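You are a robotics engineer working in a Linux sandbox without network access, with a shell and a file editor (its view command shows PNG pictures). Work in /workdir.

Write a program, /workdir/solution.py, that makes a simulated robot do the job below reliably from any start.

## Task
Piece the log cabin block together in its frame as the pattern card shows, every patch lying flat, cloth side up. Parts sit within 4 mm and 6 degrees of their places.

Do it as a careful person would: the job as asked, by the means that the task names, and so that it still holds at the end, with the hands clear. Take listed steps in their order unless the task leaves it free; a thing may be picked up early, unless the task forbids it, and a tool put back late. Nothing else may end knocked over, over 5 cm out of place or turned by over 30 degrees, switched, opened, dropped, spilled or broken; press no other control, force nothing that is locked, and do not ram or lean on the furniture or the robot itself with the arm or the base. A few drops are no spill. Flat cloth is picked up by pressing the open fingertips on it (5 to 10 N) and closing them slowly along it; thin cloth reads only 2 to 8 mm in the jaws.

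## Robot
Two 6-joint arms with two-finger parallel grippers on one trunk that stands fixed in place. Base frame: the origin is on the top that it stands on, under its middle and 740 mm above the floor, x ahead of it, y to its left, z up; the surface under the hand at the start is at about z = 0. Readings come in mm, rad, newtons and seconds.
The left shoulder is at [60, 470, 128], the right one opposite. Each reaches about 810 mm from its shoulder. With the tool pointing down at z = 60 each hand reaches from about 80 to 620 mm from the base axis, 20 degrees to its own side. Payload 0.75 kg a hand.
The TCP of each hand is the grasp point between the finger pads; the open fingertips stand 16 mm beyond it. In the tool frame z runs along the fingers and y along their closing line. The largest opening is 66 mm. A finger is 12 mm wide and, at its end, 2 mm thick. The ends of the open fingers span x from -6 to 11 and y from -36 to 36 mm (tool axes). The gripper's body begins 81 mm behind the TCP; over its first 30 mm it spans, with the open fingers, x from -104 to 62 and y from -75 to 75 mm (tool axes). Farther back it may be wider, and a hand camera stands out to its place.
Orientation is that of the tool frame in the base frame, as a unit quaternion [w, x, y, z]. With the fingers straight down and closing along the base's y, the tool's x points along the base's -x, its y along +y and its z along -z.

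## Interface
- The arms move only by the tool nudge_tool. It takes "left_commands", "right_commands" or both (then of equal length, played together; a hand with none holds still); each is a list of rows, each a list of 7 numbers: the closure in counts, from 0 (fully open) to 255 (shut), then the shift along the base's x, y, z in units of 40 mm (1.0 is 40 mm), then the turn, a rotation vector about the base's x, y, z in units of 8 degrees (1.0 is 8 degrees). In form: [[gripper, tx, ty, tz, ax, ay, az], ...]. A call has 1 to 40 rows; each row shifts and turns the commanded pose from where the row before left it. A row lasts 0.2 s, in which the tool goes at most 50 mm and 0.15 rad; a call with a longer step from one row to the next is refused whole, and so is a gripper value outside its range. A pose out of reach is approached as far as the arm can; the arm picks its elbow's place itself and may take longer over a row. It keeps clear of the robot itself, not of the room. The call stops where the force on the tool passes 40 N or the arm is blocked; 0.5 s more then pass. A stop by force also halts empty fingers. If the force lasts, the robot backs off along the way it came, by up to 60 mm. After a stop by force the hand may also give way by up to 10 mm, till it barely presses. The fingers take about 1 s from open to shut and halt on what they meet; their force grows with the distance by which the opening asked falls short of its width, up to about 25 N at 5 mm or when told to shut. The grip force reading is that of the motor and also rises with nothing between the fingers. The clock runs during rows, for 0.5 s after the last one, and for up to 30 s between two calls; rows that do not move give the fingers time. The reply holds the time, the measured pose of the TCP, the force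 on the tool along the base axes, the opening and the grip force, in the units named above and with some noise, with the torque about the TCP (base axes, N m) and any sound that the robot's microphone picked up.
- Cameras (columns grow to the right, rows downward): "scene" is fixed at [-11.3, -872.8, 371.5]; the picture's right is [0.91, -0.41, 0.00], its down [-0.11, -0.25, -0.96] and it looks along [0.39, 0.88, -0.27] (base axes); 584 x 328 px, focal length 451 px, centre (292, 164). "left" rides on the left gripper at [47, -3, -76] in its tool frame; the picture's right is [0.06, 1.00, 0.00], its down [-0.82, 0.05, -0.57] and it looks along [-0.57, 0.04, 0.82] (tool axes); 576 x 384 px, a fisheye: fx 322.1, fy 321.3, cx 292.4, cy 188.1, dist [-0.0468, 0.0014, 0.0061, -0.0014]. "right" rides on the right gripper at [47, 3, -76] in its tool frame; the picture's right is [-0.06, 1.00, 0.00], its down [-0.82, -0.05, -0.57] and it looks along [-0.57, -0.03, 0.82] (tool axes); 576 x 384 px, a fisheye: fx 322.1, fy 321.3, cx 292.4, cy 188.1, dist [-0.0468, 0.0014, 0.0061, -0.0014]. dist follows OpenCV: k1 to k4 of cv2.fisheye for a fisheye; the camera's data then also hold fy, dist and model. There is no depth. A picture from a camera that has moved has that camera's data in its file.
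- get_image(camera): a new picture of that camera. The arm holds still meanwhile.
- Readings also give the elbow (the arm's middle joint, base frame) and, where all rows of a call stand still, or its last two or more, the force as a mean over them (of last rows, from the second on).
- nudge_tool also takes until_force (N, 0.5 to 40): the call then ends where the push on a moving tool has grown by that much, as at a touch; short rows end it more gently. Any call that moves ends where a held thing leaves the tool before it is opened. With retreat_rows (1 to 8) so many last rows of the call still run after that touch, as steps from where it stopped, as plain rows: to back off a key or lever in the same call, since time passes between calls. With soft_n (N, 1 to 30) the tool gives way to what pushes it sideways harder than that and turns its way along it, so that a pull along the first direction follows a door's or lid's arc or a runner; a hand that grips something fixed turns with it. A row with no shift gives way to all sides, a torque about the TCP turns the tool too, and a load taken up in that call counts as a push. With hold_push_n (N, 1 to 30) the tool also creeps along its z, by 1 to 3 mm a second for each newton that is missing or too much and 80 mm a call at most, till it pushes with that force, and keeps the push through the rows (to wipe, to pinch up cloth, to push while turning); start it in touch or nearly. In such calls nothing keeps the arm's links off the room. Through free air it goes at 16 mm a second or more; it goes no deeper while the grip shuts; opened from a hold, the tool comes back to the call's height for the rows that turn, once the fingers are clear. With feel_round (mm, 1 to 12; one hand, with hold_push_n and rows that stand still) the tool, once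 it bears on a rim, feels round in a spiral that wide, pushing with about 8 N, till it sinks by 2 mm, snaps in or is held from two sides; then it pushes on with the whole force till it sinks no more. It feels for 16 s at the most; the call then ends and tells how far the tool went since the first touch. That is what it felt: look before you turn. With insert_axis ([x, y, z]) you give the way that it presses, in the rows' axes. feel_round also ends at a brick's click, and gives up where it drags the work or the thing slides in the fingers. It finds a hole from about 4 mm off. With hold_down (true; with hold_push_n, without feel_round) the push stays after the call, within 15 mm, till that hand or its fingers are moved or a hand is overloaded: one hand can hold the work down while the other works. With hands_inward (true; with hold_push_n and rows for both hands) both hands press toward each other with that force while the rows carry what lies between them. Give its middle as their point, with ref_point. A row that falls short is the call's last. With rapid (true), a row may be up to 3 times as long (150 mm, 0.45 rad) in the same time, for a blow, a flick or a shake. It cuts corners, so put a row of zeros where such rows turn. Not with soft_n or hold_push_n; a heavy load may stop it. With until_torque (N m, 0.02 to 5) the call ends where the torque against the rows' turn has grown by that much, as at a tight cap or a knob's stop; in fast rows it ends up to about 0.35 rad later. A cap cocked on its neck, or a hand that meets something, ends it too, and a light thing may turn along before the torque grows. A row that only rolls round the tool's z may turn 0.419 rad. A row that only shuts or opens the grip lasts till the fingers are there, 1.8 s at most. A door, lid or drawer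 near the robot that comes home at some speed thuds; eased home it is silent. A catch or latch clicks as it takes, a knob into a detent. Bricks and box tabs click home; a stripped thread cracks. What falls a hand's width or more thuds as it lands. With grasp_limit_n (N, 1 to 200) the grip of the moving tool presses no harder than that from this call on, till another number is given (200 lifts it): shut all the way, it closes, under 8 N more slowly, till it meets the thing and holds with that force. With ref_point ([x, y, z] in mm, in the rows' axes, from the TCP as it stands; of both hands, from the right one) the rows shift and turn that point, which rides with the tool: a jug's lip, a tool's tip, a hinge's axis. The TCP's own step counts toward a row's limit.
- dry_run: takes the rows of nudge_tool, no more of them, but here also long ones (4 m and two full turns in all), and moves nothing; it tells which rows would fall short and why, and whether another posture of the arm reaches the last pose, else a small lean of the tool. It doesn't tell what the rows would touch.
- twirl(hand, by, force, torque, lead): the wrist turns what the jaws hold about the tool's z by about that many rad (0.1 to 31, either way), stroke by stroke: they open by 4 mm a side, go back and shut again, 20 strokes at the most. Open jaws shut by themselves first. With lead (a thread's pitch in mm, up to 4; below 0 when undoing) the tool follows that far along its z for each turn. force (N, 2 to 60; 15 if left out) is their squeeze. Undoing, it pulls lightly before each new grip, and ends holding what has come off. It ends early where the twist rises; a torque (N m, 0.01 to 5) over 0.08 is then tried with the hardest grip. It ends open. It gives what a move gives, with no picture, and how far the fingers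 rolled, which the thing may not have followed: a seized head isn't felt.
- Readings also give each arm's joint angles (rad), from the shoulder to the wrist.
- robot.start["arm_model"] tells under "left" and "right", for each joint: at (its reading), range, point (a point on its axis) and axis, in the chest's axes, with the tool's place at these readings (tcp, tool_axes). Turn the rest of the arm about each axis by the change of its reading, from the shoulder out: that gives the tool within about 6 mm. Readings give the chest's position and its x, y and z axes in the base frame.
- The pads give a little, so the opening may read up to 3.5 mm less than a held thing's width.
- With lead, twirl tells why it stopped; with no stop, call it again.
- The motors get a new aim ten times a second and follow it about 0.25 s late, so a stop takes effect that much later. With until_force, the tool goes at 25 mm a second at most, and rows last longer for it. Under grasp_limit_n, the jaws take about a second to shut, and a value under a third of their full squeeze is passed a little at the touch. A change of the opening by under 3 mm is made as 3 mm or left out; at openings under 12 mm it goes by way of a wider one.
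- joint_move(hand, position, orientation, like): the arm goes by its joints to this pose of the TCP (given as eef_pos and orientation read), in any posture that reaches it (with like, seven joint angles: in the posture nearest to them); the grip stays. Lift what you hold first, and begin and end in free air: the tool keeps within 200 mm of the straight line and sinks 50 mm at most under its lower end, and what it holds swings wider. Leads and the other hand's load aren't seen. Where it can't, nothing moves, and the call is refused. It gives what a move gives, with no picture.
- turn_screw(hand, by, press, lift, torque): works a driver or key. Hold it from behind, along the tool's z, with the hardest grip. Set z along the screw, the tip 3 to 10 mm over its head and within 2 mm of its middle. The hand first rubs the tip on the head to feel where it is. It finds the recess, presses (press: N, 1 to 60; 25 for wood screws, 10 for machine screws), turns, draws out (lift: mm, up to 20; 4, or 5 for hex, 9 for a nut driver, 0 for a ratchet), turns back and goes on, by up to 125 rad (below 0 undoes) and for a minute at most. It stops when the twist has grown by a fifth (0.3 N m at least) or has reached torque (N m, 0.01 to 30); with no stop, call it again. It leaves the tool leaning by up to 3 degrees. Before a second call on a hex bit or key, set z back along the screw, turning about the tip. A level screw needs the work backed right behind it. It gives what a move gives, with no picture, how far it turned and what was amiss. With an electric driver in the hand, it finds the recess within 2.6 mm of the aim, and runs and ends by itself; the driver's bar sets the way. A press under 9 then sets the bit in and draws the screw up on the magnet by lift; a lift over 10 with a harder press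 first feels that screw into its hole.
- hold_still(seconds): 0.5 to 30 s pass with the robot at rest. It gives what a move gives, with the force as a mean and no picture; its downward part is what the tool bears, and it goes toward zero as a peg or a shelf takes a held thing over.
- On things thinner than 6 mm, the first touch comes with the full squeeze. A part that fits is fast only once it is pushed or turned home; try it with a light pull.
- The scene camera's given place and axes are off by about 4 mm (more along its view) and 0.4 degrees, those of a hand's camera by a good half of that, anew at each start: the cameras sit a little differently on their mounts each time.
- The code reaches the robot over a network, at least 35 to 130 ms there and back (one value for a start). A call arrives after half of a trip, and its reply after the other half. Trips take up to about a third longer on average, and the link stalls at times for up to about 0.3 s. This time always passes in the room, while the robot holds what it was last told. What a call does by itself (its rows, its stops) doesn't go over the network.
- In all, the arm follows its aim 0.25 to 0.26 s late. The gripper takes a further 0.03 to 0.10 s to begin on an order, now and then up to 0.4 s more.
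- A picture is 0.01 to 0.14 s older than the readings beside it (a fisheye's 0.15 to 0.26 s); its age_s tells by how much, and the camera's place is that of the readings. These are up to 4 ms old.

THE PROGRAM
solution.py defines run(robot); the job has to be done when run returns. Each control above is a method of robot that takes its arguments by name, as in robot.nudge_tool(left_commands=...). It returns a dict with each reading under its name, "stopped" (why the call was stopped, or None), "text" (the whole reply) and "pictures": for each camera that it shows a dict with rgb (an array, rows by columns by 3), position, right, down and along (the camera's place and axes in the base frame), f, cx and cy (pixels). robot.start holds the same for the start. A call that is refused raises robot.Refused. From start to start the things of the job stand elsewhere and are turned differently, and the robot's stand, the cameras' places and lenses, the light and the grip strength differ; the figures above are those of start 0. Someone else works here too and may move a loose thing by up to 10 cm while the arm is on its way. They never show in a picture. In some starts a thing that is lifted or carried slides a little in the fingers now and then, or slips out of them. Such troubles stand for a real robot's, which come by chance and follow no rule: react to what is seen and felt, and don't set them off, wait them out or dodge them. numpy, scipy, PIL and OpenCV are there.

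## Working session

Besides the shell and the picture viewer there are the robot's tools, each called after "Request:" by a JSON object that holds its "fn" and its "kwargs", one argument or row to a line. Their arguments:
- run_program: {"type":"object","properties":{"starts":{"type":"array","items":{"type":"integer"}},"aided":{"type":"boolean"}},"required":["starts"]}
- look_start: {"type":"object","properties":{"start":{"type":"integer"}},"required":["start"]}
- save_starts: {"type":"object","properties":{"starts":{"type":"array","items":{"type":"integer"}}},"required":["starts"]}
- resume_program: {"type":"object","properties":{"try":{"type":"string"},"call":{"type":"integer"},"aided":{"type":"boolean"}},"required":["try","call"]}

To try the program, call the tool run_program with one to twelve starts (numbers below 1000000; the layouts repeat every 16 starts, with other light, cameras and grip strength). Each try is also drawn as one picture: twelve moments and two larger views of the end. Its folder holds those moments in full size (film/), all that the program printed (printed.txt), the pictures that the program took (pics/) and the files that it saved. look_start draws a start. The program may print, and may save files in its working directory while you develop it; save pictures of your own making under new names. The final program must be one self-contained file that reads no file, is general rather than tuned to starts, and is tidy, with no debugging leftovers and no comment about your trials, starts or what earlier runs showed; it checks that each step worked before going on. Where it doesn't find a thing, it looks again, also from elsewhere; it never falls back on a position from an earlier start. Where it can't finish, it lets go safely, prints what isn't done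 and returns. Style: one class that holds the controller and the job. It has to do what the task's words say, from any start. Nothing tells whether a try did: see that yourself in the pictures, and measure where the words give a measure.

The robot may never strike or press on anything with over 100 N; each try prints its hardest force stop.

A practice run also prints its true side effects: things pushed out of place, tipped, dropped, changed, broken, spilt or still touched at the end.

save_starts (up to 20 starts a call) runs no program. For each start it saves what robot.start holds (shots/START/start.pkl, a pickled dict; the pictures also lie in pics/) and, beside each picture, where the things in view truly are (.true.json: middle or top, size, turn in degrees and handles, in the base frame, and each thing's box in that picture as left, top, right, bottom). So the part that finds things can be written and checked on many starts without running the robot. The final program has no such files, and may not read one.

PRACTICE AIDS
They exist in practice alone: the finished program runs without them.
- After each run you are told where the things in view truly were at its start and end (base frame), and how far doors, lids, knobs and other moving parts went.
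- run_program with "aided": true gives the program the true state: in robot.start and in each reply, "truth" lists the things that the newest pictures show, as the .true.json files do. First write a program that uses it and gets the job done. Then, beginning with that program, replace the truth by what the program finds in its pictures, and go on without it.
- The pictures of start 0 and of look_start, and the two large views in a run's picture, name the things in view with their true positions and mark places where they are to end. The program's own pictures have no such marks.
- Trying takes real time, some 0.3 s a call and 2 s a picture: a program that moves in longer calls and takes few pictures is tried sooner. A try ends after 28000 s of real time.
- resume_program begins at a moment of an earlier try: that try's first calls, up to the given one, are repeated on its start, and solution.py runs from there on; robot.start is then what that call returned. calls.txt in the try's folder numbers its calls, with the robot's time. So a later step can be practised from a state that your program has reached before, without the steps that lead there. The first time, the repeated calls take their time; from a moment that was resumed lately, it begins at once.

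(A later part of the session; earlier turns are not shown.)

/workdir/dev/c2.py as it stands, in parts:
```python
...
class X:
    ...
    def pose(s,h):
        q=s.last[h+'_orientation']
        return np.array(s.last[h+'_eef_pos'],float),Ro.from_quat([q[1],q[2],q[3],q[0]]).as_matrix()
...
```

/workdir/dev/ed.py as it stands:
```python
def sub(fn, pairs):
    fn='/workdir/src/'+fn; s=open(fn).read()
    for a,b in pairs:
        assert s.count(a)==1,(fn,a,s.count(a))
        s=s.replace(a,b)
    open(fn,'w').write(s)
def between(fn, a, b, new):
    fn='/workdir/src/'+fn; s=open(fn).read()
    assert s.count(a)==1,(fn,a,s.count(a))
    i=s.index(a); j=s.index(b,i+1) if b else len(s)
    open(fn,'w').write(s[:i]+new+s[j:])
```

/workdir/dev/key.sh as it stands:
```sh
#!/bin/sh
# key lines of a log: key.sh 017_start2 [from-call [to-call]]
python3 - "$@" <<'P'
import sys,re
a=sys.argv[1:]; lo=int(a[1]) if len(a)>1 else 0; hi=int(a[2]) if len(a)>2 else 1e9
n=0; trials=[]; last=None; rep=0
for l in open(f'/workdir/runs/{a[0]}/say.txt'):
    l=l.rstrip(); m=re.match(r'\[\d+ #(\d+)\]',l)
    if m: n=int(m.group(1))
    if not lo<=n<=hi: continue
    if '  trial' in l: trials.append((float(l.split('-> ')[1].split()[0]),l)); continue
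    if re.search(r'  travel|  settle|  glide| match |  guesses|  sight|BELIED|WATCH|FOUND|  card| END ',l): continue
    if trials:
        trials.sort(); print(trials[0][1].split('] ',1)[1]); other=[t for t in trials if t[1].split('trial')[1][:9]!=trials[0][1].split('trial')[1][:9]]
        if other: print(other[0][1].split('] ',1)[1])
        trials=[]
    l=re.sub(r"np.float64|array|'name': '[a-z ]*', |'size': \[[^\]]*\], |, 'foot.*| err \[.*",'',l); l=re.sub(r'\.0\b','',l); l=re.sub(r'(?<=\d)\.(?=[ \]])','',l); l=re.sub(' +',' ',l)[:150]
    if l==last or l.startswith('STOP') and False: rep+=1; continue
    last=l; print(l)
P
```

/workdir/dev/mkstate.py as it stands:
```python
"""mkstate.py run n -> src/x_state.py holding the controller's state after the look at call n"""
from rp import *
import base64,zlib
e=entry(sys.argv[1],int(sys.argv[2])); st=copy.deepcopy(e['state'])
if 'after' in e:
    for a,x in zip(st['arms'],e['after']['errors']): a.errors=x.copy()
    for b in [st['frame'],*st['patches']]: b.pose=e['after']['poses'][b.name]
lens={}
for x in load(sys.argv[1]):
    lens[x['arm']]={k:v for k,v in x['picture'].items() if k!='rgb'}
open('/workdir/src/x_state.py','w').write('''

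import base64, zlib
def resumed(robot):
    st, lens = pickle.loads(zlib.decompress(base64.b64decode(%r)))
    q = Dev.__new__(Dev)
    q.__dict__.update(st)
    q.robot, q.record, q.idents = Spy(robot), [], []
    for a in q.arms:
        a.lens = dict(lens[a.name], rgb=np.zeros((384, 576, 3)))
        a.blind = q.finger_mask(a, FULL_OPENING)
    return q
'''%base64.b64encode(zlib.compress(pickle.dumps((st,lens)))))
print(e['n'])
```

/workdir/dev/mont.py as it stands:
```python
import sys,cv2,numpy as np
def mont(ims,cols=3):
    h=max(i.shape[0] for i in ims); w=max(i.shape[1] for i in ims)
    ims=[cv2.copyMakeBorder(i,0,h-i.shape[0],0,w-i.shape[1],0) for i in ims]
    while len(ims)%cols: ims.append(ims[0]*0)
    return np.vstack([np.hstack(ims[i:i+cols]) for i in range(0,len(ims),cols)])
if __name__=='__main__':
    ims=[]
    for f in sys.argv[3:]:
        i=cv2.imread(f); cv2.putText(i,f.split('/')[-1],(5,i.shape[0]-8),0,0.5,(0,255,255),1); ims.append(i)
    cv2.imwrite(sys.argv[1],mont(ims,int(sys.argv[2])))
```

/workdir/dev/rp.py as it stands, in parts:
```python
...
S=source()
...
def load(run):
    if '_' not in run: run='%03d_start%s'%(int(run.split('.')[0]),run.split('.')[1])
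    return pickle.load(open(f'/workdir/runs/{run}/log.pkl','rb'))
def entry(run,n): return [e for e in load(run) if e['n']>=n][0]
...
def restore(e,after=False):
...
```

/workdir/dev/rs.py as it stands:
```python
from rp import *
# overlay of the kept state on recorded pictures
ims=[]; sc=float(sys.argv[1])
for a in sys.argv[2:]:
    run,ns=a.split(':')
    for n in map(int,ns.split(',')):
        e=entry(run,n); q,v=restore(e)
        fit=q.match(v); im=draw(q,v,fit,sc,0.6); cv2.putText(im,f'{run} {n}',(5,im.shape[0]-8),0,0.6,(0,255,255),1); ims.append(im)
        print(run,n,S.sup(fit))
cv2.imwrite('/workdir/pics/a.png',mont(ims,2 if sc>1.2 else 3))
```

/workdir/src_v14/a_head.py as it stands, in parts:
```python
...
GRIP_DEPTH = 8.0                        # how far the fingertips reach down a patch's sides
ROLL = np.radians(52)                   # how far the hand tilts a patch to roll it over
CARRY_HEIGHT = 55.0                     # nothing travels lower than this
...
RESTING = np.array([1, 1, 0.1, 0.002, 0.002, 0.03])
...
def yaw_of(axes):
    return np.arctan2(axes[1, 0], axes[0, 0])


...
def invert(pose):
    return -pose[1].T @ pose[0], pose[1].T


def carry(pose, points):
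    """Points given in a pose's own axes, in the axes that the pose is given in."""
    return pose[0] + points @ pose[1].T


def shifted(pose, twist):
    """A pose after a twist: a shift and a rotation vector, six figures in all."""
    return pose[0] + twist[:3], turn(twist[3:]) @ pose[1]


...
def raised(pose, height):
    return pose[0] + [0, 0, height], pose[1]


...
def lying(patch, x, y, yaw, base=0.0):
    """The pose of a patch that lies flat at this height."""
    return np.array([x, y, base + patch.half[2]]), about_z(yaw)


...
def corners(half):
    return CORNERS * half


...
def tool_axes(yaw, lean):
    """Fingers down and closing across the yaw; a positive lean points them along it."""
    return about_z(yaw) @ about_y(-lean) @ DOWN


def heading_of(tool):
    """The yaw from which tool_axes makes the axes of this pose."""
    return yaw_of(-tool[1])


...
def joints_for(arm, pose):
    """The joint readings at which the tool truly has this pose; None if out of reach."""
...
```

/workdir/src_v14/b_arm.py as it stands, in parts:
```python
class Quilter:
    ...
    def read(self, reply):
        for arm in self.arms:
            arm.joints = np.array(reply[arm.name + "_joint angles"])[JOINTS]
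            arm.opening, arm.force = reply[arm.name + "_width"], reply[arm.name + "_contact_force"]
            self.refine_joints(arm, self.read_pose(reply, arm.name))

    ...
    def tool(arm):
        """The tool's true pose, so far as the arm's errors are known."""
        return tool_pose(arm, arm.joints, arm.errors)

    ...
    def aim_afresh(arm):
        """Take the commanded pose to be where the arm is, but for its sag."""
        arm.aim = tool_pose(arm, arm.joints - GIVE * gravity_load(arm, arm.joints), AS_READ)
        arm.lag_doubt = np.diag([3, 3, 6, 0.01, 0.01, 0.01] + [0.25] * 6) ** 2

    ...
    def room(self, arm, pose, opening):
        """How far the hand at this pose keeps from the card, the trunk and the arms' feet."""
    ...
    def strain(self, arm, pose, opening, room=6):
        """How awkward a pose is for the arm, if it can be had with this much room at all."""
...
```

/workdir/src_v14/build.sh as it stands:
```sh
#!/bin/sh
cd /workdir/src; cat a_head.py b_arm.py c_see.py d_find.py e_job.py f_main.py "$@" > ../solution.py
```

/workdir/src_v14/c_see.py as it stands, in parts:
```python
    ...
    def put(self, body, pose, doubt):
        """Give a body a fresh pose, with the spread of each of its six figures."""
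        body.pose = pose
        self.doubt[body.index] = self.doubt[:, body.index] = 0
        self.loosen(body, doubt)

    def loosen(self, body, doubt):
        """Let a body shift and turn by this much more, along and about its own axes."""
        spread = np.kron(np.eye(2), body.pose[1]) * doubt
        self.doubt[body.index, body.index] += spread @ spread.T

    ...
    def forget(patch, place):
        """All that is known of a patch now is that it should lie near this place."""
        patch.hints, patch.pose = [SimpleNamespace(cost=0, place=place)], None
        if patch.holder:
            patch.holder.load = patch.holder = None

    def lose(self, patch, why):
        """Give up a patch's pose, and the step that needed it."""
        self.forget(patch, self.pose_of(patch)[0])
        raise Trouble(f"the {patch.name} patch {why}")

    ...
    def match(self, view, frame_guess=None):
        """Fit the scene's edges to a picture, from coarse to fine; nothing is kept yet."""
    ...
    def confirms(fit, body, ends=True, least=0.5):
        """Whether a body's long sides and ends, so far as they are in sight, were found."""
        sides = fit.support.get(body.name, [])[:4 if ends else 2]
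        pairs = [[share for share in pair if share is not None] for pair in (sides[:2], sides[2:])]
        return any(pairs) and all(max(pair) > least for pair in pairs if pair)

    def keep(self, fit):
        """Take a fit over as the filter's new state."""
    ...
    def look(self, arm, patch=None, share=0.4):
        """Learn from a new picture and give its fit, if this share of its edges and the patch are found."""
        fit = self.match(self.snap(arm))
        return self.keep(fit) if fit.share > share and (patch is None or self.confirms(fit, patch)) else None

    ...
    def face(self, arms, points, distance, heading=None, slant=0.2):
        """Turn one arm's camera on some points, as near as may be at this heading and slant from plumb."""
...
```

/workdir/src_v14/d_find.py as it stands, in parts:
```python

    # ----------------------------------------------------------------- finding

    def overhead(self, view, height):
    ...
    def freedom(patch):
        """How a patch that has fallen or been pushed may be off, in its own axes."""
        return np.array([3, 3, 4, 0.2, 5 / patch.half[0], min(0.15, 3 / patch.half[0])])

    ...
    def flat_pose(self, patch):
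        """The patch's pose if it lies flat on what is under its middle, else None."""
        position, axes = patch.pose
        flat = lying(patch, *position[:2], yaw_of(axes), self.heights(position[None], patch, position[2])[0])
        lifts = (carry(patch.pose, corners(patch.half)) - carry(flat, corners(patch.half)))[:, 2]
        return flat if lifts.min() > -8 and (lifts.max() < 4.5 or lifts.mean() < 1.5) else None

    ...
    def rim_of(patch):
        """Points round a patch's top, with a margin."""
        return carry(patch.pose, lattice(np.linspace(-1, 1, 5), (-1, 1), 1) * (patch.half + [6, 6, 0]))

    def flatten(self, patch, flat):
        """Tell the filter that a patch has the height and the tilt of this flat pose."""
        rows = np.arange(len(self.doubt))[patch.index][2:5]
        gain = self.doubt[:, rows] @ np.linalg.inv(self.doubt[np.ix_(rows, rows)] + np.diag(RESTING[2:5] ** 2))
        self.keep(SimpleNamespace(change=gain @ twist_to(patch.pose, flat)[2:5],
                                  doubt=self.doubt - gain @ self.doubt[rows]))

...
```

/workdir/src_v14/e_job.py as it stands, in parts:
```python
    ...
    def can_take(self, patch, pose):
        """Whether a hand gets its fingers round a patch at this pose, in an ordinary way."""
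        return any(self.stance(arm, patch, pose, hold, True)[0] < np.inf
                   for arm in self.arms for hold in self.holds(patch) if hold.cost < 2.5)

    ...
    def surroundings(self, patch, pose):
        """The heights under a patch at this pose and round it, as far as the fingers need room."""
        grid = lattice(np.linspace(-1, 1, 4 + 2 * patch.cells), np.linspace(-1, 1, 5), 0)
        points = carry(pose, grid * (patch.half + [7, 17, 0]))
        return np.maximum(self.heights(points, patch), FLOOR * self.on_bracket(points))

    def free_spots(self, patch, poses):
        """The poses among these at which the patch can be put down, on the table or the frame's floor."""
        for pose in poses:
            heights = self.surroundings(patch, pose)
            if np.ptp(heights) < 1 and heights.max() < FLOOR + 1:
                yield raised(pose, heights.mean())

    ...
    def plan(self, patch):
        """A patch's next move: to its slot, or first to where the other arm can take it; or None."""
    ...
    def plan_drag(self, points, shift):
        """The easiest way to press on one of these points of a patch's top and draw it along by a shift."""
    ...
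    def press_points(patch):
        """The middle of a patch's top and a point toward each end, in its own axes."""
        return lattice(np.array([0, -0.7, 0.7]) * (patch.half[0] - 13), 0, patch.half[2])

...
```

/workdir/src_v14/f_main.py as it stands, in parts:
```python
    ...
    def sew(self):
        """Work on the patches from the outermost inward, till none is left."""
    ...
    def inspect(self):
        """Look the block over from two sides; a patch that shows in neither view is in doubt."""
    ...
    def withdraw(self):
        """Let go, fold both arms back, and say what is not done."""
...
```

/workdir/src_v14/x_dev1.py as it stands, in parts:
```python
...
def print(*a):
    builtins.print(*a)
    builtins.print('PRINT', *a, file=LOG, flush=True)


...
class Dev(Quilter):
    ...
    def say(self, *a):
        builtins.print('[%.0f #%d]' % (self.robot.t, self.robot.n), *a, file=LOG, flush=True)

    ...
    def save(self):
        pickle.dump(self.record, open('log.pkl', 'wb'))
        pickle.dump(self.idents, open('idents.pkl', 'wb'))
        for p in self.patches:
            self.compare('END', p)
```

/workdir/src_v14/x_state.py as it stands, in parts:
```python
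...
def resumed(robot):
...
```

```bash
cd /workdir/dev; cat rp.py; python3 rs.py 1.3 032_start71:52,55,57,160
```

```text
"""replay recorded pictures against the current source"""
import sys,pickle,copy,types,numpy as np,cv2,glob,functools
from mont import mont
def source(extra=()):
    import os
    parts=['a_head','b_arm','c_see','d_find','e_job','f_main','x_dev1']+list(extra)
    m=types.ModuleType('S'); src=''.join(open(f'/workdir/src/{p}.py').read() for p in parts); open('/tmp/S.py','w').write(src); exec(compile(src,'/tmp/S.py','exec'),m.__dict__); m.time=types.SimpleNamespace(sleep=lambda t:None,process_time=lambda:0); return m
S=source()
@functools.lru_cache(2)
def load(run):
    if '_' not in run: run='%03d_start%s'%(int(run.split('.')[0]),run.split('.')[1])
    return pickle.load(open(f'/workdir/runs/{run}/log.pkl','rb'))
def entry(run,n): return [e for e in load(run) if e['n']>=n][0]
class One:
    def __init__(s,e): s.e=e
    def get_image(s,camera):
        p=dict(s.e['picture']); p['rgb']=cv2.imdecode(p['rgb'],1); return {'pictures':{camera:p}}
def restore(e,after=False):
    q=S.Quilter.__new__(S.Quilter); q.__dict__.update(copy.deepcopy(e['state'])); q.robot=One(e)
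    for p in q.patches:
        vars(p).setdefault('waiting',False); vars(p).setdefault('balks',0)
        p.cloth=np.array(S.CLOTHS[p.name][1]); vars(p).update(S.shape(p,getattr(p,'up','cloth')))
    for a in q.arms: a.lens=dict(e['picture'],rgb=np.zeros((384,576,3))); a.blind=None
    q.P={p.name:p for p in q.patches}
    arm=[a for a in q.arms if a.name==e['arm']][0]
    if after and 'after' in e:
        for a,x in zip(q.arms,e['after']['errors']): a.errors=x.copy()
        for b in [q.frame,*q.patches]: b.pose=e['after']['poses'][b.name]
    return q,q.snap(arm)
def draw(q,view,fit,scale=1,gamma=0.8):
    im=(255*(view.lens['rgb'][...,::-1]/255)**gamma).astype(np.uint8); im=cv2.resize(im,None,fx=scale,fy=scale,interpolation=cv2.INTER_CUBIC)
    if hasattr(fit,'outline'):
        o=fit.outline; u=o.pixels[:,2]+o.normals*fit.moved[:,None]
        for p,t,s in zip(u,fit.trust,fit.seen):
            if s: cv2.circle(im,tuple(((p+.5)*scale-.5).round().astype(int).tolist()),1,(0,255,0) if t>0.5 else (0,0,255),-1)
    return im
032_start71 52 bei:99-- bla:89-9 blu:8888 pin:9889 yel:7879
032_start71 55 bei:88-- bla:79-9 blu:857- fra:7787 pin:6989 red:9866 whi:79--
032_start71 57 bei:887- bla:6997 blu:8688 fra:8788 pin:8798 red:98-- yel:8868
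032_start71 160 bei:-6-- blu:867- bro:99-- cre:--98 fra:9798 pin:8998 pur:979- red:98-- yel:8858
```

View /workdir/pics/a.png

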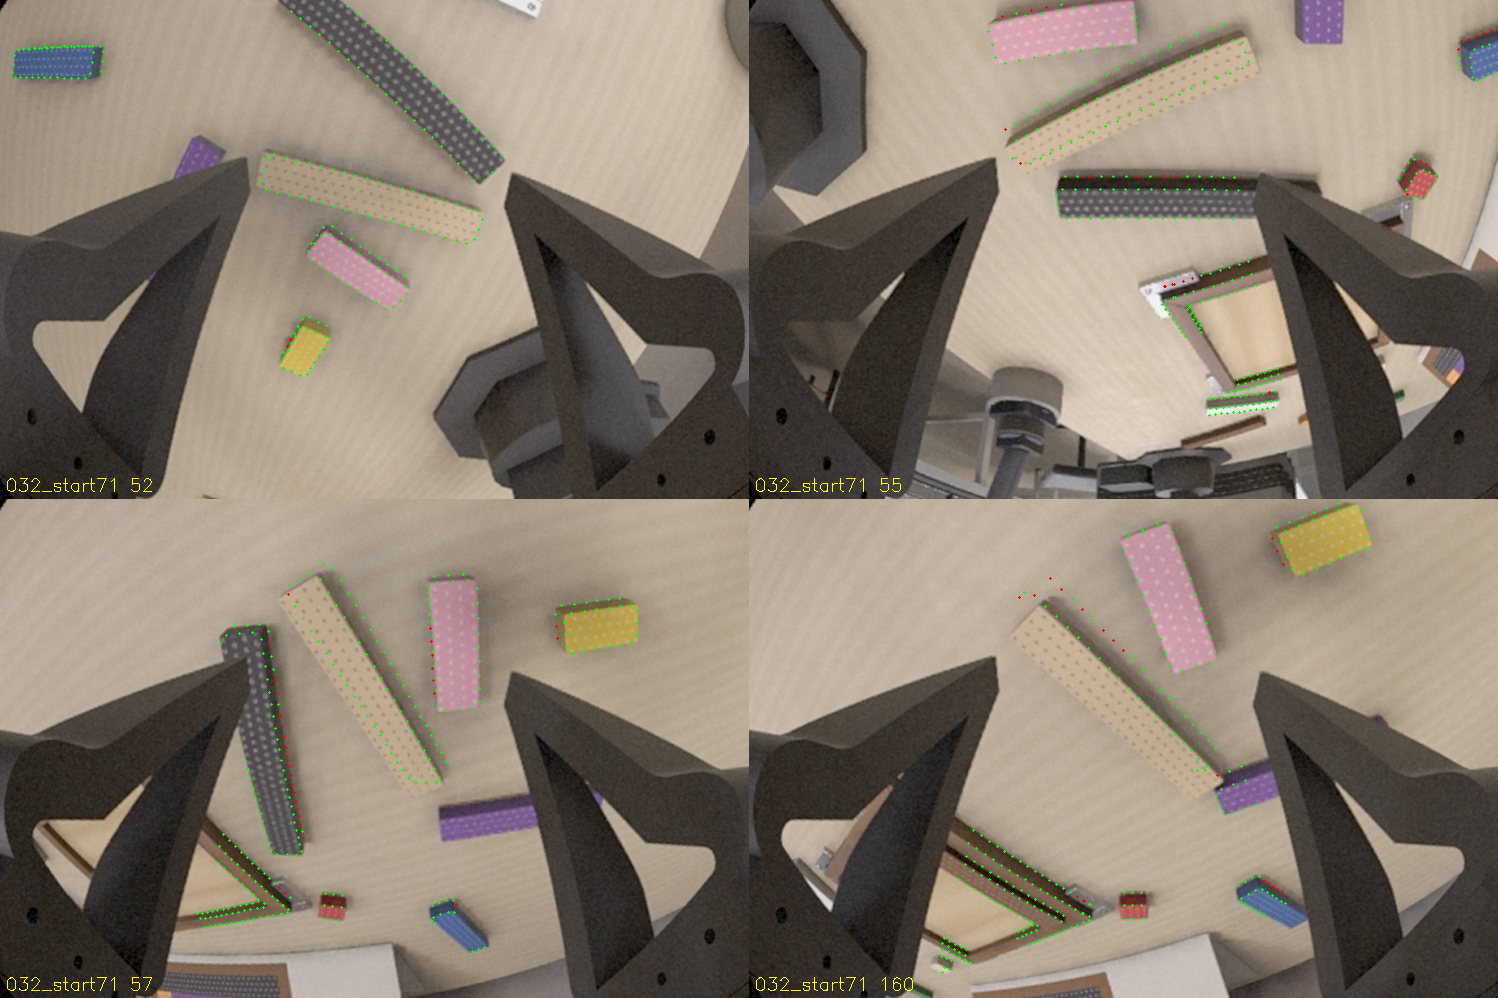

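```bash
cd /workdir; ls runs/031_start69/pics | grep png | tr '\n' ' ' | cut -c1-1500; echo; python3 - <<'P'
import json,glob,numpy as np
for f in sorted(glob.glob('/workdir/runs/031_start69/pics/*.json'))[:110]:
    d=json.load(open(f))
    print(f.split('/')[-1][:-5], np.round(d['position']).astype(int).tolist(), end=' | ')
P
```

```text
000_left.png 000_right.png 000_scene.png 004_left.png 006_left.png 009_left.png 012_left.png 014_left.png 017_left.png 019_left.png 023_right.png 026_right.png 029_right.png 032_right.png 034_right.png 037_right.png 039_right.png 042_right.png 044_right.png 047_right.png 051_left.png 054_left.png 056_left.png 059_left.png 062_left.png 065_left.png 067_left.png 068_left.png 073_left.png 075_left.png 080_right.png 082_right.png 085_right.png 086_right.png 090_right.png 094_left.png 097_left.png 104_left.png 107_left.png 119_left.png 121_left.png 125_right.png 128_right.png 140_right.png 143_right.png 146_left.png 150_left.png 156_left.png 158_left.png 173_left.png 176_left.png 179_left.png 182_left.png 186_left.png 188_left.png 191_left.png 196_left.png 198_left.png 202_left.png 205_left.png 209_left.png 212_left.png 214_left.png 217_left.png 224_left.png 226_left.png 229_left.png 232_left.png 235_left.png 241_left.png 244_left.png 258_left.png 260_left.png 263_right.png 267_right.png 270_right.png 272_right.png 274_right.png 275_right.png 279_right.png 281_right.png 284_right.png 292_right.png 294_right.png 309_right.png 311_right.png 315_left.png 318_left.png 325_left.png 327_left.png 337_left.png 340_left.png 342_left.png 345_left.png 351_left.png 353_left.png 364_left.png 367_left.png 370_right.png 373_right.png 379_right.png 381_right.png 391_right.png 393_right.png 396_left.png 399_left.png 407_left.png 409_left.png 423_left.png 425_left.png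 428_right.png 431_right.png 43

000_left [288, 104, 287] | 000_right [297, -234, 326] | 000_scene [-73, 1579, 818] | 004_left [260, 154, 333] | 006_left [220, 120, 362] | 009_left [264, -45, 236] | 012_left [390, 133, 267] | 014_left [309, 18, 296] | 017_left [300, 125, 328] | 019_left [305, 153, 366] | 023_right [230, -148, 336] | 026_right [247, 52, 226] | 029_right [376, -114, 267] | 032_right [297, 0, 305] | 034_right [465, -153, 402] | 037_right [541, -420, 401] | 039_right [362, -319, 400] | 042_right [244, -467, 393] | 044_right [191, -197, 392] | 047_right [332, -90, 272] | 051_left [381, 410, 383] | 054_left [266, 281, 401] | 056_left [198, 367, 399] | 059_left [122, 172, 401] | 062_left [163, 374, 296] | 065_left [22, 295, 302] | 067_left [93, 202, 300] | 068_left [93, 202, 300] | 073_left [216, 354, 232] | 075_left [75, 363, 254] | 080_right [231, -240, 286] | 082_right [122, -327, 283] | 085_right [255, -405, 286] | 086_right [255, -405, 285] | 090_right [237, -214, 231] | 094_left [109, 180, 241] | 097_left [189, 172, 138] | 104_left [232, 56, 157] | 107_left [232, 59, 134] | 119_left [226, 55, 151] | 121_left [117, -14, 287] | 125_right [336, -482, 224] | 128_right [338, -409, 130] | 140_right [274, -39, 146] | 143_right [217, -29, 278] | 146_left [285, 125, 235] | 150_left [284, 54, 140] | 156_left [284, 92, 163] | 158_left [281, 90, 136] | 173_left [286, 97, 155] | 176_left [311, 159, 279] | 179_left [118, 251, 135] | 182_left [117, 247, 150] | 186_left [207, 376, 236] | 188_left [63, 349, 259] | 191_left [81, 308, 140] | 196_left [82, 304, 153] | 198_left [91, 184, 247] | 202_left [235, 316, 235] | 205_left [116, 331, 137] | 209_left [115, 327, 151] | 212_left [35, 201, 244] | 214_left [93, 182, 248] | 217_left [80, 302, 143] | 224_left [82, 300, 152] |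 226_left [92, 180, 254] | 229_left [237, 317, 237] | 232_left [6, 316, 223] | 235_left [102, 296, 138] | 241_left [396, -18, 166] | 244_left [399, -14, 142] | 258_left [404, -11, 161] | 260_left [438, 152, 233] | 263_right [132, -401, 211] | 267_right [172, -348, 128] | 270_right [230, -237, 285] | 272_right [116, -324, 281] | 274_right [253, -402, 285] | 275_right [253, -402, 285] | 279_right [314, -171, 231] | 281_right [208, -356, 208] | 284_right [251, -307, 128] | 292_right [263, -73, 154] | 294_right [263, -72, 128] | 309_right [265, -75, 146] | 311_right [389, -158, 240] | 315_left [367, 426, 217] | 318_left [431, 440, 134] | 325_left [258, 53, 161] | 327_left [260, 61, 136] | 337_left [257, 56, 150] | 340_left [168, -38, 248] | 342_left [266, 211, 205] | 345_left [314, 242, 134] | 351_left [284, 64, 162] | 353_left [284, 64, 137] | 364_left [286, 69, 153] | 367_left [315, 124, 244] | 370_right [212, -130, 199] | 373_right [268, -143, 130] | 379_right [357, -50, 154] | 381_right [358, -47, 129] | 391_right [362, -50, 147] | 393_right [313, -34, 242] | 396_left [488, 269, 187] | 399_left [469, 210, 136] | 407_left [350, -42, 160] | 409_left [354, -38, 136] | 423_left [352, -46, 153] | 425_left [256, 16, 215] | 
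```

```bash
cd /workdir/dev; cat > a1.py <<'P'
from rp import *
np.set_printoptions(suppress=True,precision=1,linewidth=200)
e=entry('032_start61',398); q,v=restore(e)
print(q.card[0], np.degrees(S.yaw_of(q.card[1])), e['truth'].get('pattern'))
print('frame',q.frame.pose[0], e['truth'].get('block'))
p=q.P['yellow']; p.pose=S.lying(p,572,323,np.radians(37))
print(q.plan(p), q.can_take(p,p.pose))
m=q.plan_drag(S.carry(p.pose,q.press_points(p)),np.array([-20.,0])); print(m.cost)
arm=q.arms[0]
for lean in range(0,61,10):
    row=[]
    for yaw in S.AROUND:
        ax=S.tool_axes(yaw,np.radians(lean)); pose=(np.array([572,323,18.])-ax@S.TIP,ax)
        j=S.joints_for(arm,S.raised(pose,15))
        row.append('%5s'%('  -' if j is None else '%.0f'%q.room(arm,pose,0)))
    print(lean,''.join(row))
for lean in range(-10,-61,-10):
    row=[]
    for yaw in S.AROUND:
        ax=S.tool_axes(yaw,np.radians(lean)); pose=(np.array([572,323,18.])-ax@S.TIP,ax)
        j=S.joints_for(arm,S.raised(pose,15))
        row.append('%5s'%('  -' if j is None else '%.0f'%q.room(arm,pose,0)))
    print(lean,''.join(row))
print(arm.limits, arm.links, arm.hand, arm.shoulder)
P
python3 a1.py; cd ..; python3 - <<'P'
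import pickle,glob,re,numpy as np
# card estimate against truth, in the frame's axes
for f in sorted(glob.glob('runs/030_start*/say.txt'))+sorted(glob.glob('runs/032_start*/say.txt')):
    L=pickle.load(open(f.replace('say.txt','log.pkl'),'rb')); e=L[-1]; st=e['state']
    t=e['truth']; c=t['pattern']; fr=t['block']
    d=(st['card'][0]-st['frame'].pose[0])-(np.array(c['centre'])-[*fr['centre'][:2],0])
    print(f[5:16], d.round(0), round(np.degrees(np.arctan2(st['card'][1][1,1],st['card'][1][0,1]))-180-c['yaw']), c['size'], c.get('tilt'))
P
```

```text
[588.9  80.6 133.3] 2.0 {'name': 'pattern card', 'centre': [612.0, 80.0, 133.0], 'size': [420.0, 193.0, 265.0], 'yaw': -89.0, 'tilt': 0, 'foot_top_z': [0.0, 265.0]}
frame [360.3   2.9   0.4] {'name': 'block frame', 'centre': [360.0, 5.0, 9.0], 'size': [234.0, 234.0, 18.0], 'yaw': -90.0, 'tilt': 0, 'foot_top_z': [0.0, 18.0]}
None False
inf
0   -27  -38  -38  -12  -29  -21  -20  -42  -45  -15  -59  -62
10   -12  -44  -50  -23  -42  -31  -35  -35  -32  -11  -42  -42
20    -9  -31  -47  -41  -53    -    -  -40  -18   -6  -25  -18
30    -8  -20  -45  -58    -    -    -    -   -5    0   -7    4
40     3  -11  -48  -73    -    -    -    -    7    7   12    9
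50     3  -12  -47    -    -    -    -    -    -   14   13    -
60     4  -12  -51    -    -    -    -    -    -   14   14   14
-10   -42  -35  -25   -8  -14  -13  -10  -39  -47  -31  -76  -75
-20     -    -  -12   -6    0   -3   -9  -27  -44  -49    -    -
-30     -    -    1   12    9    6   -3  -17  -47  -65    -    -
-40     -    -   12   13   12   10    3  -12  -47  -78    -    -
-50     -    -    -   14   13   13    3  -13  -48    -    -    -
-60     -    -    -   14   14   14    4  -13  -53    -    -    -
[[-3.1  3.1]
 [-1.8  1.2]
 [ 0.   3.1]
 [-3.1  3.1]
 [-1.8  2.2]
 [-3.1  3.1]] [305.9 300. ] 199.73129449337677 [ 59.9 470.1 128. ]
030_start48 [-32.   6.  -0.] 2 [420.0, 193.0, 265.0] 0
030_start49 [-32.   1.   0.] 2 [420.0, 193.0, 265.0] 0
030_start50 [-31.   8.   0.] 0 [420.0, 193.0, 265.0] 0
030_start51 [-31.  -3.   0.] 0 [420.0, 193.0, 265.0] 0
030_start52 [-20.   7.   0.] 0 [420.0, 193.0, 265.0] 0
030_start53 [-11.  14.   0.] 1 [420.0, 193.0, 265.0] 0
030_start54 [-25.  13.   0.] 2 [420.0, 193.0, 265.0] 0
030_start55 [-25.   9.   0.] 2 [420.0, 193.0, 265.0] 0
030_start56 [-35. -13.   0.] -1 [420.0, 193.0, 265.0] 0
030_start57 [-26.   4.   0.] 1 [420.0, 193.0, 265.0] 0
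030_start58 [-26.  -3.   0.] 1 [420.0, 193.0, 265.0] 0
030_start59 [-29.   5.   0.] 2 [420.0, 193.0, 265.0] 0
032_start61 [-23.   3.  -0.] 1 [420.0, 193.0, 265.0] 0
032_start69 [-13.  11.   0.] 1 [420.0, 193.0, 265.0] 0
032_start71 [-26.   8.   0.] 0 [420.0, 193.0, 265.0] 0
```

```bash
cd /workdir/dev; cat ed.py; grep -n "def measure" -B2 -A18 ../src/d_find.py; grep -n "def surroundings" -A16 ../src/e_job.py; grep -n "def plan_drag" -A13 ../src/e_job.py
```

```text
def sub(fn, pairs):
    fn='/workdir/src/'+fn; s=open(fn).read()
    for a,b in pairs:
        assert s.count(a)==1,(fn,a,s.count(a))
        s=s.replace(a,b)
    open(fn,'w').write(s)
def between(fn, a, b, new):
    fn='/workdir/src/'+fn; s=open(fn).read()
    assert s.count(a)==1,(fn,a,s.count(a))
    i=s.index(a); j=s.index(b,i+1) if b else len(s)
    open(fn,'w').write(s[:i]+new+s[j:])
308-                                  doubt=self.doubt - gain @ self.doubt[rows]))
309-
310:    def measure(self, patch):
311-        """Look at a patch from where the hand is and from other sides, to learn how it lies."""
312-        self.loosen(patch, self.freedom(patch))
313-        self.look(self.active, patch)
314-        heading, found = heading_of(self.tool(self.active)), 0
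315-        for step in (2.3, -2.3, 0):
316-            arm = self.face(self.arms, self.rim_of(patch), 150 + 1.3 * patch.half[0], heading + step, 0.45)
317-            if self.look(arm, patch):
318-                flat, found = self.flat_pose(patch), found + 1
319-                if flat is not None:
320-                    self.flatten(patch, flat)
321-                if flat is not None or found == 2:
322-                    patch.unsure = False
323-                    return
324-        self.lose(patch, "is not where it should be")
64:    def surroundings(self, patch, pose):
65-        """The heights under a patch at this pose and round it, as far as the fingers need room."""
66-        grid = lattice(np.linspace(-1, 1, 4 + 2 * patch.cells), np.linspace(-1, 1, 5), 0)
67-        points = carry(pose, grid * (patch.half + [7, 17, 0]))
68-        return np.maximum(self.heights(points, patch), FLOOR * self.on_bracket(points))
69-
70-    def free_spots(self, patch, poses):
71-        """The poses among these at which the patch can be put down, on the table or the frame's floor."""
72-        for pose in poses:
73-            heights = self.surroundings(patch, pose)
74-            if np.ptp(heights) < 1 and heights.max() < FLOOR + 1:
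75-                yield raised(pose, heights.mean())
76-
77-    def shared_spots(self, patch):
78-        """Free spots between the two arms."""
79-        grid = lattice(range(-14, 12), range(-20, 21), range(0, 180, 45)) * [PITCH / 2, PITCH / 2, np.radians(1)]
80-        poses = [compose(self.frame.pose, lying(patch, *spot)) for spot in grid]
128:    def plan_drag(self, points, shift):
129-        """The easiest way to press on one of these points of a patch's top and draw it along by a shift."""
130-        options = []
131-        for arm, point, yaw, lean in itertools.product(self.arms, points, AROUND, np.radians(range(-20, 21, 10))):
132-            slip = 0.7 if lean else 0.15  # only upright fingers bear on their pads
133-            stroke, axes = shift * min(1 / (1 - slip), WIDTH / np.hypot(*shift)), tool_axes(yaw, lean)
134-            pose = point - np.r_[slip * stroke / 2, 0] - axes @ TIP, axes
135-            cost = (self.strain(arm, pose, 0) + 8 * slip + (lean / 0.26) ** 2 + np.linalg.norm(point - points[0]) / 40
136-                    + (arm is not self.active) + 0.2 * abs(wrap(yaw - heading_of(self.tool(arm)), 2 * np.pi)))
137-            options.append(SimpleNamespace(cost=cost, arm=arm, pose=pose, stroke=stroke, shift=(1 - slip) * stroke))
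138-        return min(options, key=by_cost)
139-
140-    def in_frame(self, pose):
141-        return compose(invert(self.frame.pose), pose)
```

```bash
cd /workdir/dev; python3 - <<'P'
from ed import *
between('d_find.py','    def measure(self, patch):','\n    # ------' if '\n    # ------' in open('/workdir/src/d_find.py').read().split('def measure')[1] else None,'''    def unsettle(self, patch):
        """Allow for a patch having fallen or been pushed; with nothing to lean on, it still lies flat."""
        self.loosen(patch, self.freedom(patch))
        position, axes = patch.pose
        for flat in self.free_spots(patch, [lying(patch, *position[:2], yaw_of(axes))], margin=(5, 5, 0)):
            self.flatten(patch, flat)

    def measure(self, patch):
        """Look at a patch from where the hand is and from other sides, to learn how it lies."""
        self.unsettle(patch)
        self.look(self.active, patch)
        heading, found = heading_of(self.tool(self.active)), 0
        for step in (2.3, -2.3, 0):
            arm = self.face(self.arms, self.rim_of(patch), 150 + 1.3 * patch.half[0], heading + step, 0.45)
            if self.look(arm, patch):
                flat, found = self.flat_pose(patch), found + 1
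                if flat is not None:
                    self.flatten(patch, flat)
                if flat is not None or found > 1 and carry(patch.pose, corners(patch.half))[:, 2].min() > -5:
                    patch.unsure = False
                    return
        self.lose(patch, "is not where it should be")
''')
sub('e_job.py',[('''    def surroundings(self, patch, pose):
        """The heights under a patch at this pose and round it, as far as the fingers need room."""''','''    def surroundings(self, patch, pose, margin=ELBOW_ROOM):
        """The heights under a patch at this pose and within a margin round it."""'''),
('grid * (patch.half + [7, 17, 0]))','grid * (patch.half + margin))'),
('''    def free_spots(self, patch, poses):
        """The poses among these at which the patch can be put down, on the table or the frame's floor."""''','''    def free_spots(self, patch, poses, margin=ELBOW_ROOM):
        """The poses among these at which the patch has the table or the frame's floor to itself."""'''),
('heights = self.surroundings(patch, pose)\n','heights = self.surroundings(patch, pose, margin)\n'),
('np.radians(range(-20, 21, 10))','np.radians(range(-30, 41, 10))'),
])
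sub('a_head.py',[('ROLL = np.radians(52) ','FINGER_ROOM = (7, 17, 0)                # what the fingers need round a patch that they put down\nROLL = np.radians(52) ')])
s=open('/workdir/src/e_job.py').read().replace('ELBOW_ROOM','FINGER_ROOM'); open('/workdir/src/e_job.py','w').write(s)
P
tail -25 ../src/d_find.py | head -30; head -5 ../src/e_job.py
cat > a2.py <<'P'
from rp import *
np.set_printoptions(suppress=True,precision=1,linewidth=200)
# measure's chain on recorded views, from several first errors
rng=np.random.default_rng(0)
for ns in ((52,55,57),(238,241)):
  for flat in (0,1):
    out=[]
    for k in range(8):
        off=np.r_[rng.normal(0,3,2),0,0,0,0] if k else np.zeros(6)
        pose=None
        for i,n in enumerate(ns):
            q,v=restore(entry('032_start71',n)); p=q.P['beige']
            if i==0:
                if k==0: base=S.lying(p,*p.pose[0][:2],S.yaw_of(p.pose[1]))
                q.put(p,S.shifted(base,off),0)
                q.unsettle(p) if flat else q.loosen(p,q.freedom(p))
            else:
                q.put(p,pose,0); q.doubt[p.index,p.index]=d
            fit=q.match(v); ok=q.confirms(fit,p)
            if ok: q.keep(fit)
            pose,d=p.pose,q.doubt[p.index,p.index].copy()
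        out.append('%s t%.0f %s'%(pose[0].round(0),np.degrees(np.arccos(pose[1][2,2])),'ok' if ok else 'NO'))
    print(ns,flat,' | '.join(out))
P
python3 a2.py
```

```text
        self.keep(SimpleNamespace(change=gain @ twist_to(patch.pose, flat)[2:5],
                                  doubt=self.doubt - gain @ self.doubt[rows]))

    def unsettle(self, patch):
        """Allow for a patch having fallen or been pushed; with nothing to lean on, it still lies flat."""
        self.loosen(patch, self.freedom(patch))
        position, axes = patch.pose
        for flat in self.free_spots(patch, [lying(patch, *position[:2], yaw_of(axes))], margin=(5, 5, 0)):
            self.flatten(patch, flat)

    def measure(self, patch):
        """Look at a patch from where the hand is and from other sides, to learn how it lies."""
        self.unsettle(patch)
        self.look(self.active, patch)
        heading, found = heading_of(self.tool(self.active)), 0
        for step in (2.3, -2.3, 0):
            arm = self.face(self.arms, self.rim_of(patch), 150 + 1.3 * patch.half[0], heading + step, 0.45)
            if self.look(arm, patch):
                flat, found = self.flat_pose(patch), found + 1
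                if flat is not None:
                    self.flatten(patch, flat)
                if flat is not None or found > 1 and carry(patch.pose, corners(patch.half))[:, 2].min() > -5:
                    patch.unsure = False
                    return
        self.lose(patch, "is not where it should be")

    # ---------------------------------------------------------------- planning

    def heights(self, points, without, level=np.inf):
        """The height of whatever lies at these places, but for one patch and what lies above its level."""
(52, 55, 57) 0 [299. 296.   3.] t2 ok | [299. 296.   4.] t2 ok | [301. 302.   3.] t27 ok | [299. 299.   3.] t12 ok | [301. 299.   4.] t12 ok | [303. 297.   7.] t0 ok | [303. 297.   7.] t0 ok | [299. 299.   2.] t6 ok
(52, 55, 57) 1 [303. 297.   9.] t0 ok | [302. 297.   9.] t0 ok | [302. 297.   9.] t0 ok | [303. 297.   9.] t0 ok | [303. 298.   9.] t0 ok | [302. 297.   9.] t0 ok | [303. 297.   9.] t0 ok | [302. 297.   9.] t0 ok
(238, 241) 0 [317. 318.   8.] t1 ok | [317. 318.   8.] t1 ok | [318. 318.   8.] t2 ok | [317. 318.   8.] t2 ok | [322. 318.  10.] t1 ok | [317. 318.   8.] t2 ok | [322. 318.  10.] t0 ok | [317. 318.   8.] t1 ok
(238, 241) 1 [317. 318.   8.] t1 ok | [322. 318.   9.] t1 ok | [322. 318.   9.] t1 ok | [322. 318.  10.] t0 ok | [322. 318.  10.] t1 ok | [318. 317.   9.] t0 ok | [318. 318.   8.] t1 ok | [317. 318.   8.] t1 ok
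```

```bash
cd /workdir/dev; cat > a3.py <<'P'
from rp import *
np.set_printoptions(suppress=True,precision=1,linewidth=200)
q,v=restore(entry('032_start61',398))
p=q.P['red']
for o in q.patches:
    if o is not p: o.pose=None
ys=range(640,-641,-20)
print('     '+''.join('%-5d'%y if i%5==0 else '' for i,y in enumerate(ys)))
for x in range(740,39,-20):
    row=''
    for y in ys:
        pt=np.array([[x,y,18.]])
        c=S.carry(S.invert(q.card),pt)[0]
        if abs(c[1])<210+14 and 518-14<x<720: row+='C'; continue
        if min(np.hypot(x-60,abs(y)-470),np.hypot(x,y)+55)<115+14: row+='F'; continue
        best='#'
        for lean in (0,10,-10,20,-20,30,-30,40):
            if any(q.strain(a,(pt[0]-S.tool_axes(yaw,np.radians(lean))@S.TIP,S.tool_axes(yaw,np.radians(lean))),0)<np.inf for a in q.arms for yaw in S.AROUND):
                best='.' if lean==0 else str(abs(lean)//10); break
        row+=best
    print('%4d'%x,row)
P
python3 a3.py
```

```text
     640  540  440  340  240  140  40   -60  -160 -260 -360 -460 -560 
 740 44333333333333#############################4444433333333333333334
 720 33333333333333############################44433333333333333333333
 700 3222222222222233#CCCCCCCCCCCCCCCCCCCCCC###43333322222222222222223
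 680 2222222222222223#CCCCCCCCCCCCCCCCCCCCCCC#443222222222111111222222
 660 2111111111111122#CCCCCCCCCCCCCCCCCCCCCCC#332222111111111111111111
 640 11111........1123CCCCCCCCCCCCCCCCCCCCCCC32222111111..........1111
 620 ..............123CCCCCCCCCCCCCCCCCCCCCCC3221111..................
 600 ..............123CCCCCCCCCCCCCCCCCCCCCCC3211.....................
 580 ..............123CCCCCCCCCCCCCCCCCCCCCCC321......................
 560 ...............23CCCCCCCCCCCCCCCCCCCCCCC2........................
 540 ................2CCCCCCCCCCCCCCCCCCCCCCC1........................
 520 .................CCCCCCCCCCCCCCCCCCCCCCC.........................
 500 ............................11122211.............................
 480 ..............................11211..............................
 460 ...............................111...............................
 440 ...............................111...............................
 420 ................................1................................
 400 .................................................................
 380 .................................................................
 360 .................................................................
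 340 .................................................................
 320 .................................................................
 300 .................................................................
 280 .................................................................
 260 .................................................................
 240 .................................................................
 220 .................................................................
 200 .......1111...........................................1111.......
 180 .....12FFFF21.......................................12FFFF21.....
 160 ....2FFFFFFFF2.....................................2FFFFFFFF2....
 140 ...1FFFFFFFFFF1...................................1FFFFFFFFFF1...
 120 ..1FFFFFFFFFFFF1.................................1FFFFFFFFFFFF1..
 100 ..2FFFFFFFFFFFF2..............11211..............2FFFFFFFFFFFF2..
  80 ..2FFFFFFFFFFFF2............112333211............2FFFFFFFFFFFF2..
  60 ..2FFFFFFFFFFFF2............22FFFFF22............2FFFFFFFFFFFF2..
  40 ..2FFFFFFFFFFFF2...........12FFFFFFF21...........2FFFFFFFFFFFF2..
```

```bash
cd /workdir/dev; python3 mkstate.py 032_start61 570; tail -3 ../runs/031_start61/calls.txt; cat > ../src/x_run9.py <<'P'


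def run(robot):
    q = resumed(robot)
    P = {p.name: p for p in q.patches}
    try:
        q.read(robot.start)
        for arm in q.arms:
            q.aim_afresh(arm)
            arm.grip = 0
        for p in q.patches:
            p.tries = p.drags = 0
            q.loosen(p, 1.5 * RESTING)
        q.forget(P['yellow'], np.array([637, 361, 9.0]))
        q.inspect()
        for _ in range(3):
            q.sew()
            if q.inspect():
                break
        q.withdraw()
    except Exception:
        print(traceback.format_exc())
    finally:
        q.save()
P
cd ../src; ./build.sh x_dev1.py x_state.py x_run9.py
```

```text
571
475 912.8 s nudge_tool
476 913.1 s get_image
477 917.0 s nudge_tool
```

Request:
{"fn": "resume_program", "kwargs": {
  "try": "031_start61",
  "call": 476,
  "aided": true
}}

```text
start 61: the program ran to its end; ended at 1232 s after 142 calls; force stops 0; side effects: none; picture: runs/033_start61/film.png
truly, at the start (base frame, mm): red patch square middle [494.0, 415.0, 9.0], turned 77.0 degrees; cream patch square middle [478.0, -344.0, 9.0], turned -155.0 degrees; yellow patch strip middle [635.0, 363.0, 9.0], turned -143.0 degrees; green patch strip middle [589.0, -212.0, 9.0], turned -90.0 degrees; teal patch strip middle [484.0, -221.0, 9.0], turned 16.0 degrees; pink patch strip middle [339.0, 426.0, 9.0], turned -17.0 degrees; white patch strip middle [426.0, -144.0, 9.0], turned 177.0 degrees; blue patch strip middle [225.0, 471.0, 9.0], turned -106.0 degrees; purple patch strip middle [436.0, 292.0, 9.0], turned 44.0 degrees; orange patch strip middle [284.0, -323.0, 9.0], turned -29.0 degrees; beige patch strip middle [262.0, 309.0, 9.0], turned -145.0 degrees; brown patch strip middle [155.0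, -150.0, 9.0], turned 177.0 degrees; black patch strip middle [240.0, 172.0, 9.0], turned 172.0 degrees; block frame middle [360.0, 5.0, 9.0], turned -90.0 degrees; pattern card middle [612.0, 80.0, 133.0], turned -89.0 degrees
truly, at the end (base frame, mm): red patch square middle [360.0, 5.0, 17.0], turned -90.0 degrees; cream patch square middle [360.0, -24.0, 17.0], turned -86.0 degrees; yellow patch strip middle [389.0, -8.0, 17.0], turned 90.0 degrees; green patch strip middle [373.0, 35.0, 17.0], turned -179.0 degrees; teal patch strip middle [331.0, 6.0, 17.0], turned 90.0 degrees; pink patch strip middle [361.0, -52.0, 17.0], turned -179.0 degrees; white patch strip middle [418.0, -9.0, 17.0], turned 90.0 degrees; blue patch strip middle [373.0, 63.0, 17.0], turned 1.0 degrees; purple patch strip middle [302.0, 5.0, 17.0], turned -90.0 degrees; orange patch strip middle [362.0, -80.0, 17.0], turned 0.0 degrees; beige patch strip middle [446.0, -10.0, 17.0], turned -90.0 degrees; brown patch strip middle [372.0, 90.0, 17.0], turned 0.0 degrees; black patch strip middle [275.0, 5.0, 17.0], turned 90.0 degrees
The block is pieced together.
```

```bash
cd /workdir; dev/key.sh 033_start61 | head -60; grep -A12 "DRAG" runs/033_start61/say.txt | grep glide | head -20
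```

```text
[925 #4] IDENTIFY yellow [637 361 9] 0
  trial T cloth 0.00 -> -0.05 [571. 322.  10.] tilt 4
  trial   cloth 0.00 -> 1.00 [388. -11.  17.] tilt 0
[962 #14] MEASURED yellow cloth est [571.7 322.3 9 ] yaw 36.5 tilt 0 | true [570, 325, 9] -143 tilt 0
[962 #14] ==== yellow no plan
[962 #14] DRAG yellow [571.7 322.34 18.01] [-10 17.32]
[993 #28] MEASURED yellow cloth est [569.1 328.6 9 ] yaw 37 tilt 0 | true [567, 331, 9] -143 tilt 0
[993 #28] ==== yellow no plan
[993 #28] DRAG yellow [569.07 328.64 18 ] [-17.32 10 ]
[1022 #40] MEASURED yellow cloth est [564.3 332.6 9 ] yaw 37.6 tilt 0 | true [562, 335, 9] -142 tilt 0
[1022 #40] ==== yellow no plan
[1022 #40] DRAG yellow [564.29 332.64 17.99] [-17.32 10 ]
[1051 #53] MEASURED yellow cloth est [558.4 337.3 9 ] yaw 38 tilt 0 | true [556, 340, 9] -142 tilt 0
[1051 #53] ==== yellow no plan
[1051 #53] DRAG yellow [558.45 337.25 17.99] [-20 0]
[1086 #69] MEASURED yellow cloth est [550.9 338 9 ] yaw 37.7 tilt 0 | true [549, 340, 9] -142 tilt 0
[1086 #69] ==== yellow no plan
[1086 #69] DRAG yellow [550.95 338.01 18 ] [-20 0]
[1110 #85] MEASURED yellow cloth est [540.9 337.6 9 ] yaw 38.2 tilt 0 | true [539, 340, 9] -142 tilt 0
[1110 #85] ==== yellow no plan
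[1110 #85] DRAG yellow [540.93 337.64 18 ] [-17.32 10 ]
[1136 #98] MEASURED yellow cloth est [532.3 342 9 ] yaw 38.1 tilt 0 | true [530, 344, 9] -142 tilt 0
[1136 #98] ==== yellow no plan
[1136 #98] DRAG yellow [532.33 342.04 18 ] [-20 0]
[1170 #113] MEASURED yellow cloth est [522.8 341.6 9 ] yaw 38.1 tilt 0 | true [522, 344, 9] -142 tilt 0
[1170 #113] ==== yellow left cost 5.7 lay lean -15 [19.93 0 15.65] 35 [388 -11 17] 1.9s
[1215 #137] MEASURED yellow cloth est [388.5 -10.8 17.4] yaw 89.6 tilt 0 off [0.3 0.4] | true [389, -8, 17] 90 tilt 0
PRINT The block is pieced together.
[978 #20]   glide [1.3 0.1 9.1] [-11. -10.   5.] [-2.8, 1.6, 9.2]
[980 #21]   glide [ 1.6 -4.6  7.2] [-9. -8.  1.] [5.1, -0.8, 2.7]
[981 #22]   glide [ 3.  -8.7  6.8] [-17. -14.  -4.] [3.1, -1.7, 11.7]
[982 #23]   glide [ 0.1 -0.1  3.5] [-2. -4.  3.] [4.8, 0.1, -0.4]
[983 #24]   glide [ 0.  -0.3  0.2] [-3.  3. -1.] [-0.1, 0.7, -2.1]
[1008 #33]   glide [1.1 0.2 8.8] [-14.  -6.   6.] [-4.8, 1.8, 13.1]
[1009 #34]   glide [3.8 0.5 7. ] [ -7. -11.   7.] [5.1, -0.4, 3.1]
[1010 #35]   glide [3.8 2.5 6.6] [ -1. -14.   6.] [5.2, 0.9, 3.1]
[1012 #36]   glide [ 0.8 -0.3  0.4] [-3.  3.  1.] [0.4, 0.4, -1.9]
[1036 #45]   glide [2.5 0.4 8.6] [-15.  -8.   6.] [-0.1, 0.7, 14.6]
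[1038 #46]   glide [2.6 0.2 7.1] [ -4. -12.   3.] [4.4, -0.5, 2.6]
[1039 #47]   glide [4.6 0.9 6.9] [ -4. -18.   9.] [3.9, -0.1, 8.7]
[1040 #48]   glide [4.9 3.3 6.6] [ -5. -21.  11.] [3.3, 1.5, 12.4]
[1041 #49]   glide [-0.4  1.9 -0.5] [4. 1. 5.] [-1.2, 0.4, -1.8]
[1070 #61]   glide [ 2.9 -0.6  8. ] [ -5. -16.   7.] [-0.5, 0.8, 8.5]
[1072 #62]   glide [3.8 0.7 6.3] [ -5. -19.   5.] [4.8, -0.8, 1.2]
[1073 #63]   glide [3.  1.5 6.1] [ -5. -21.   6.] [2.3, -0.2, 1.9]
[1074 #64]   glide [-0.2 -1.1 -0.2] [-2. -2. -3.] [0.0, -0.1, -3.2]
[1096 #76]   glide [1.2 0.7 5.9] [ 1. -5. -1.] [-1.0, 0.5, 7.6]
[1098 #77]   glide [3.1 1.9 5.2] [ -0. -17.   4.] [5.7, -0.4, 2.2]
```

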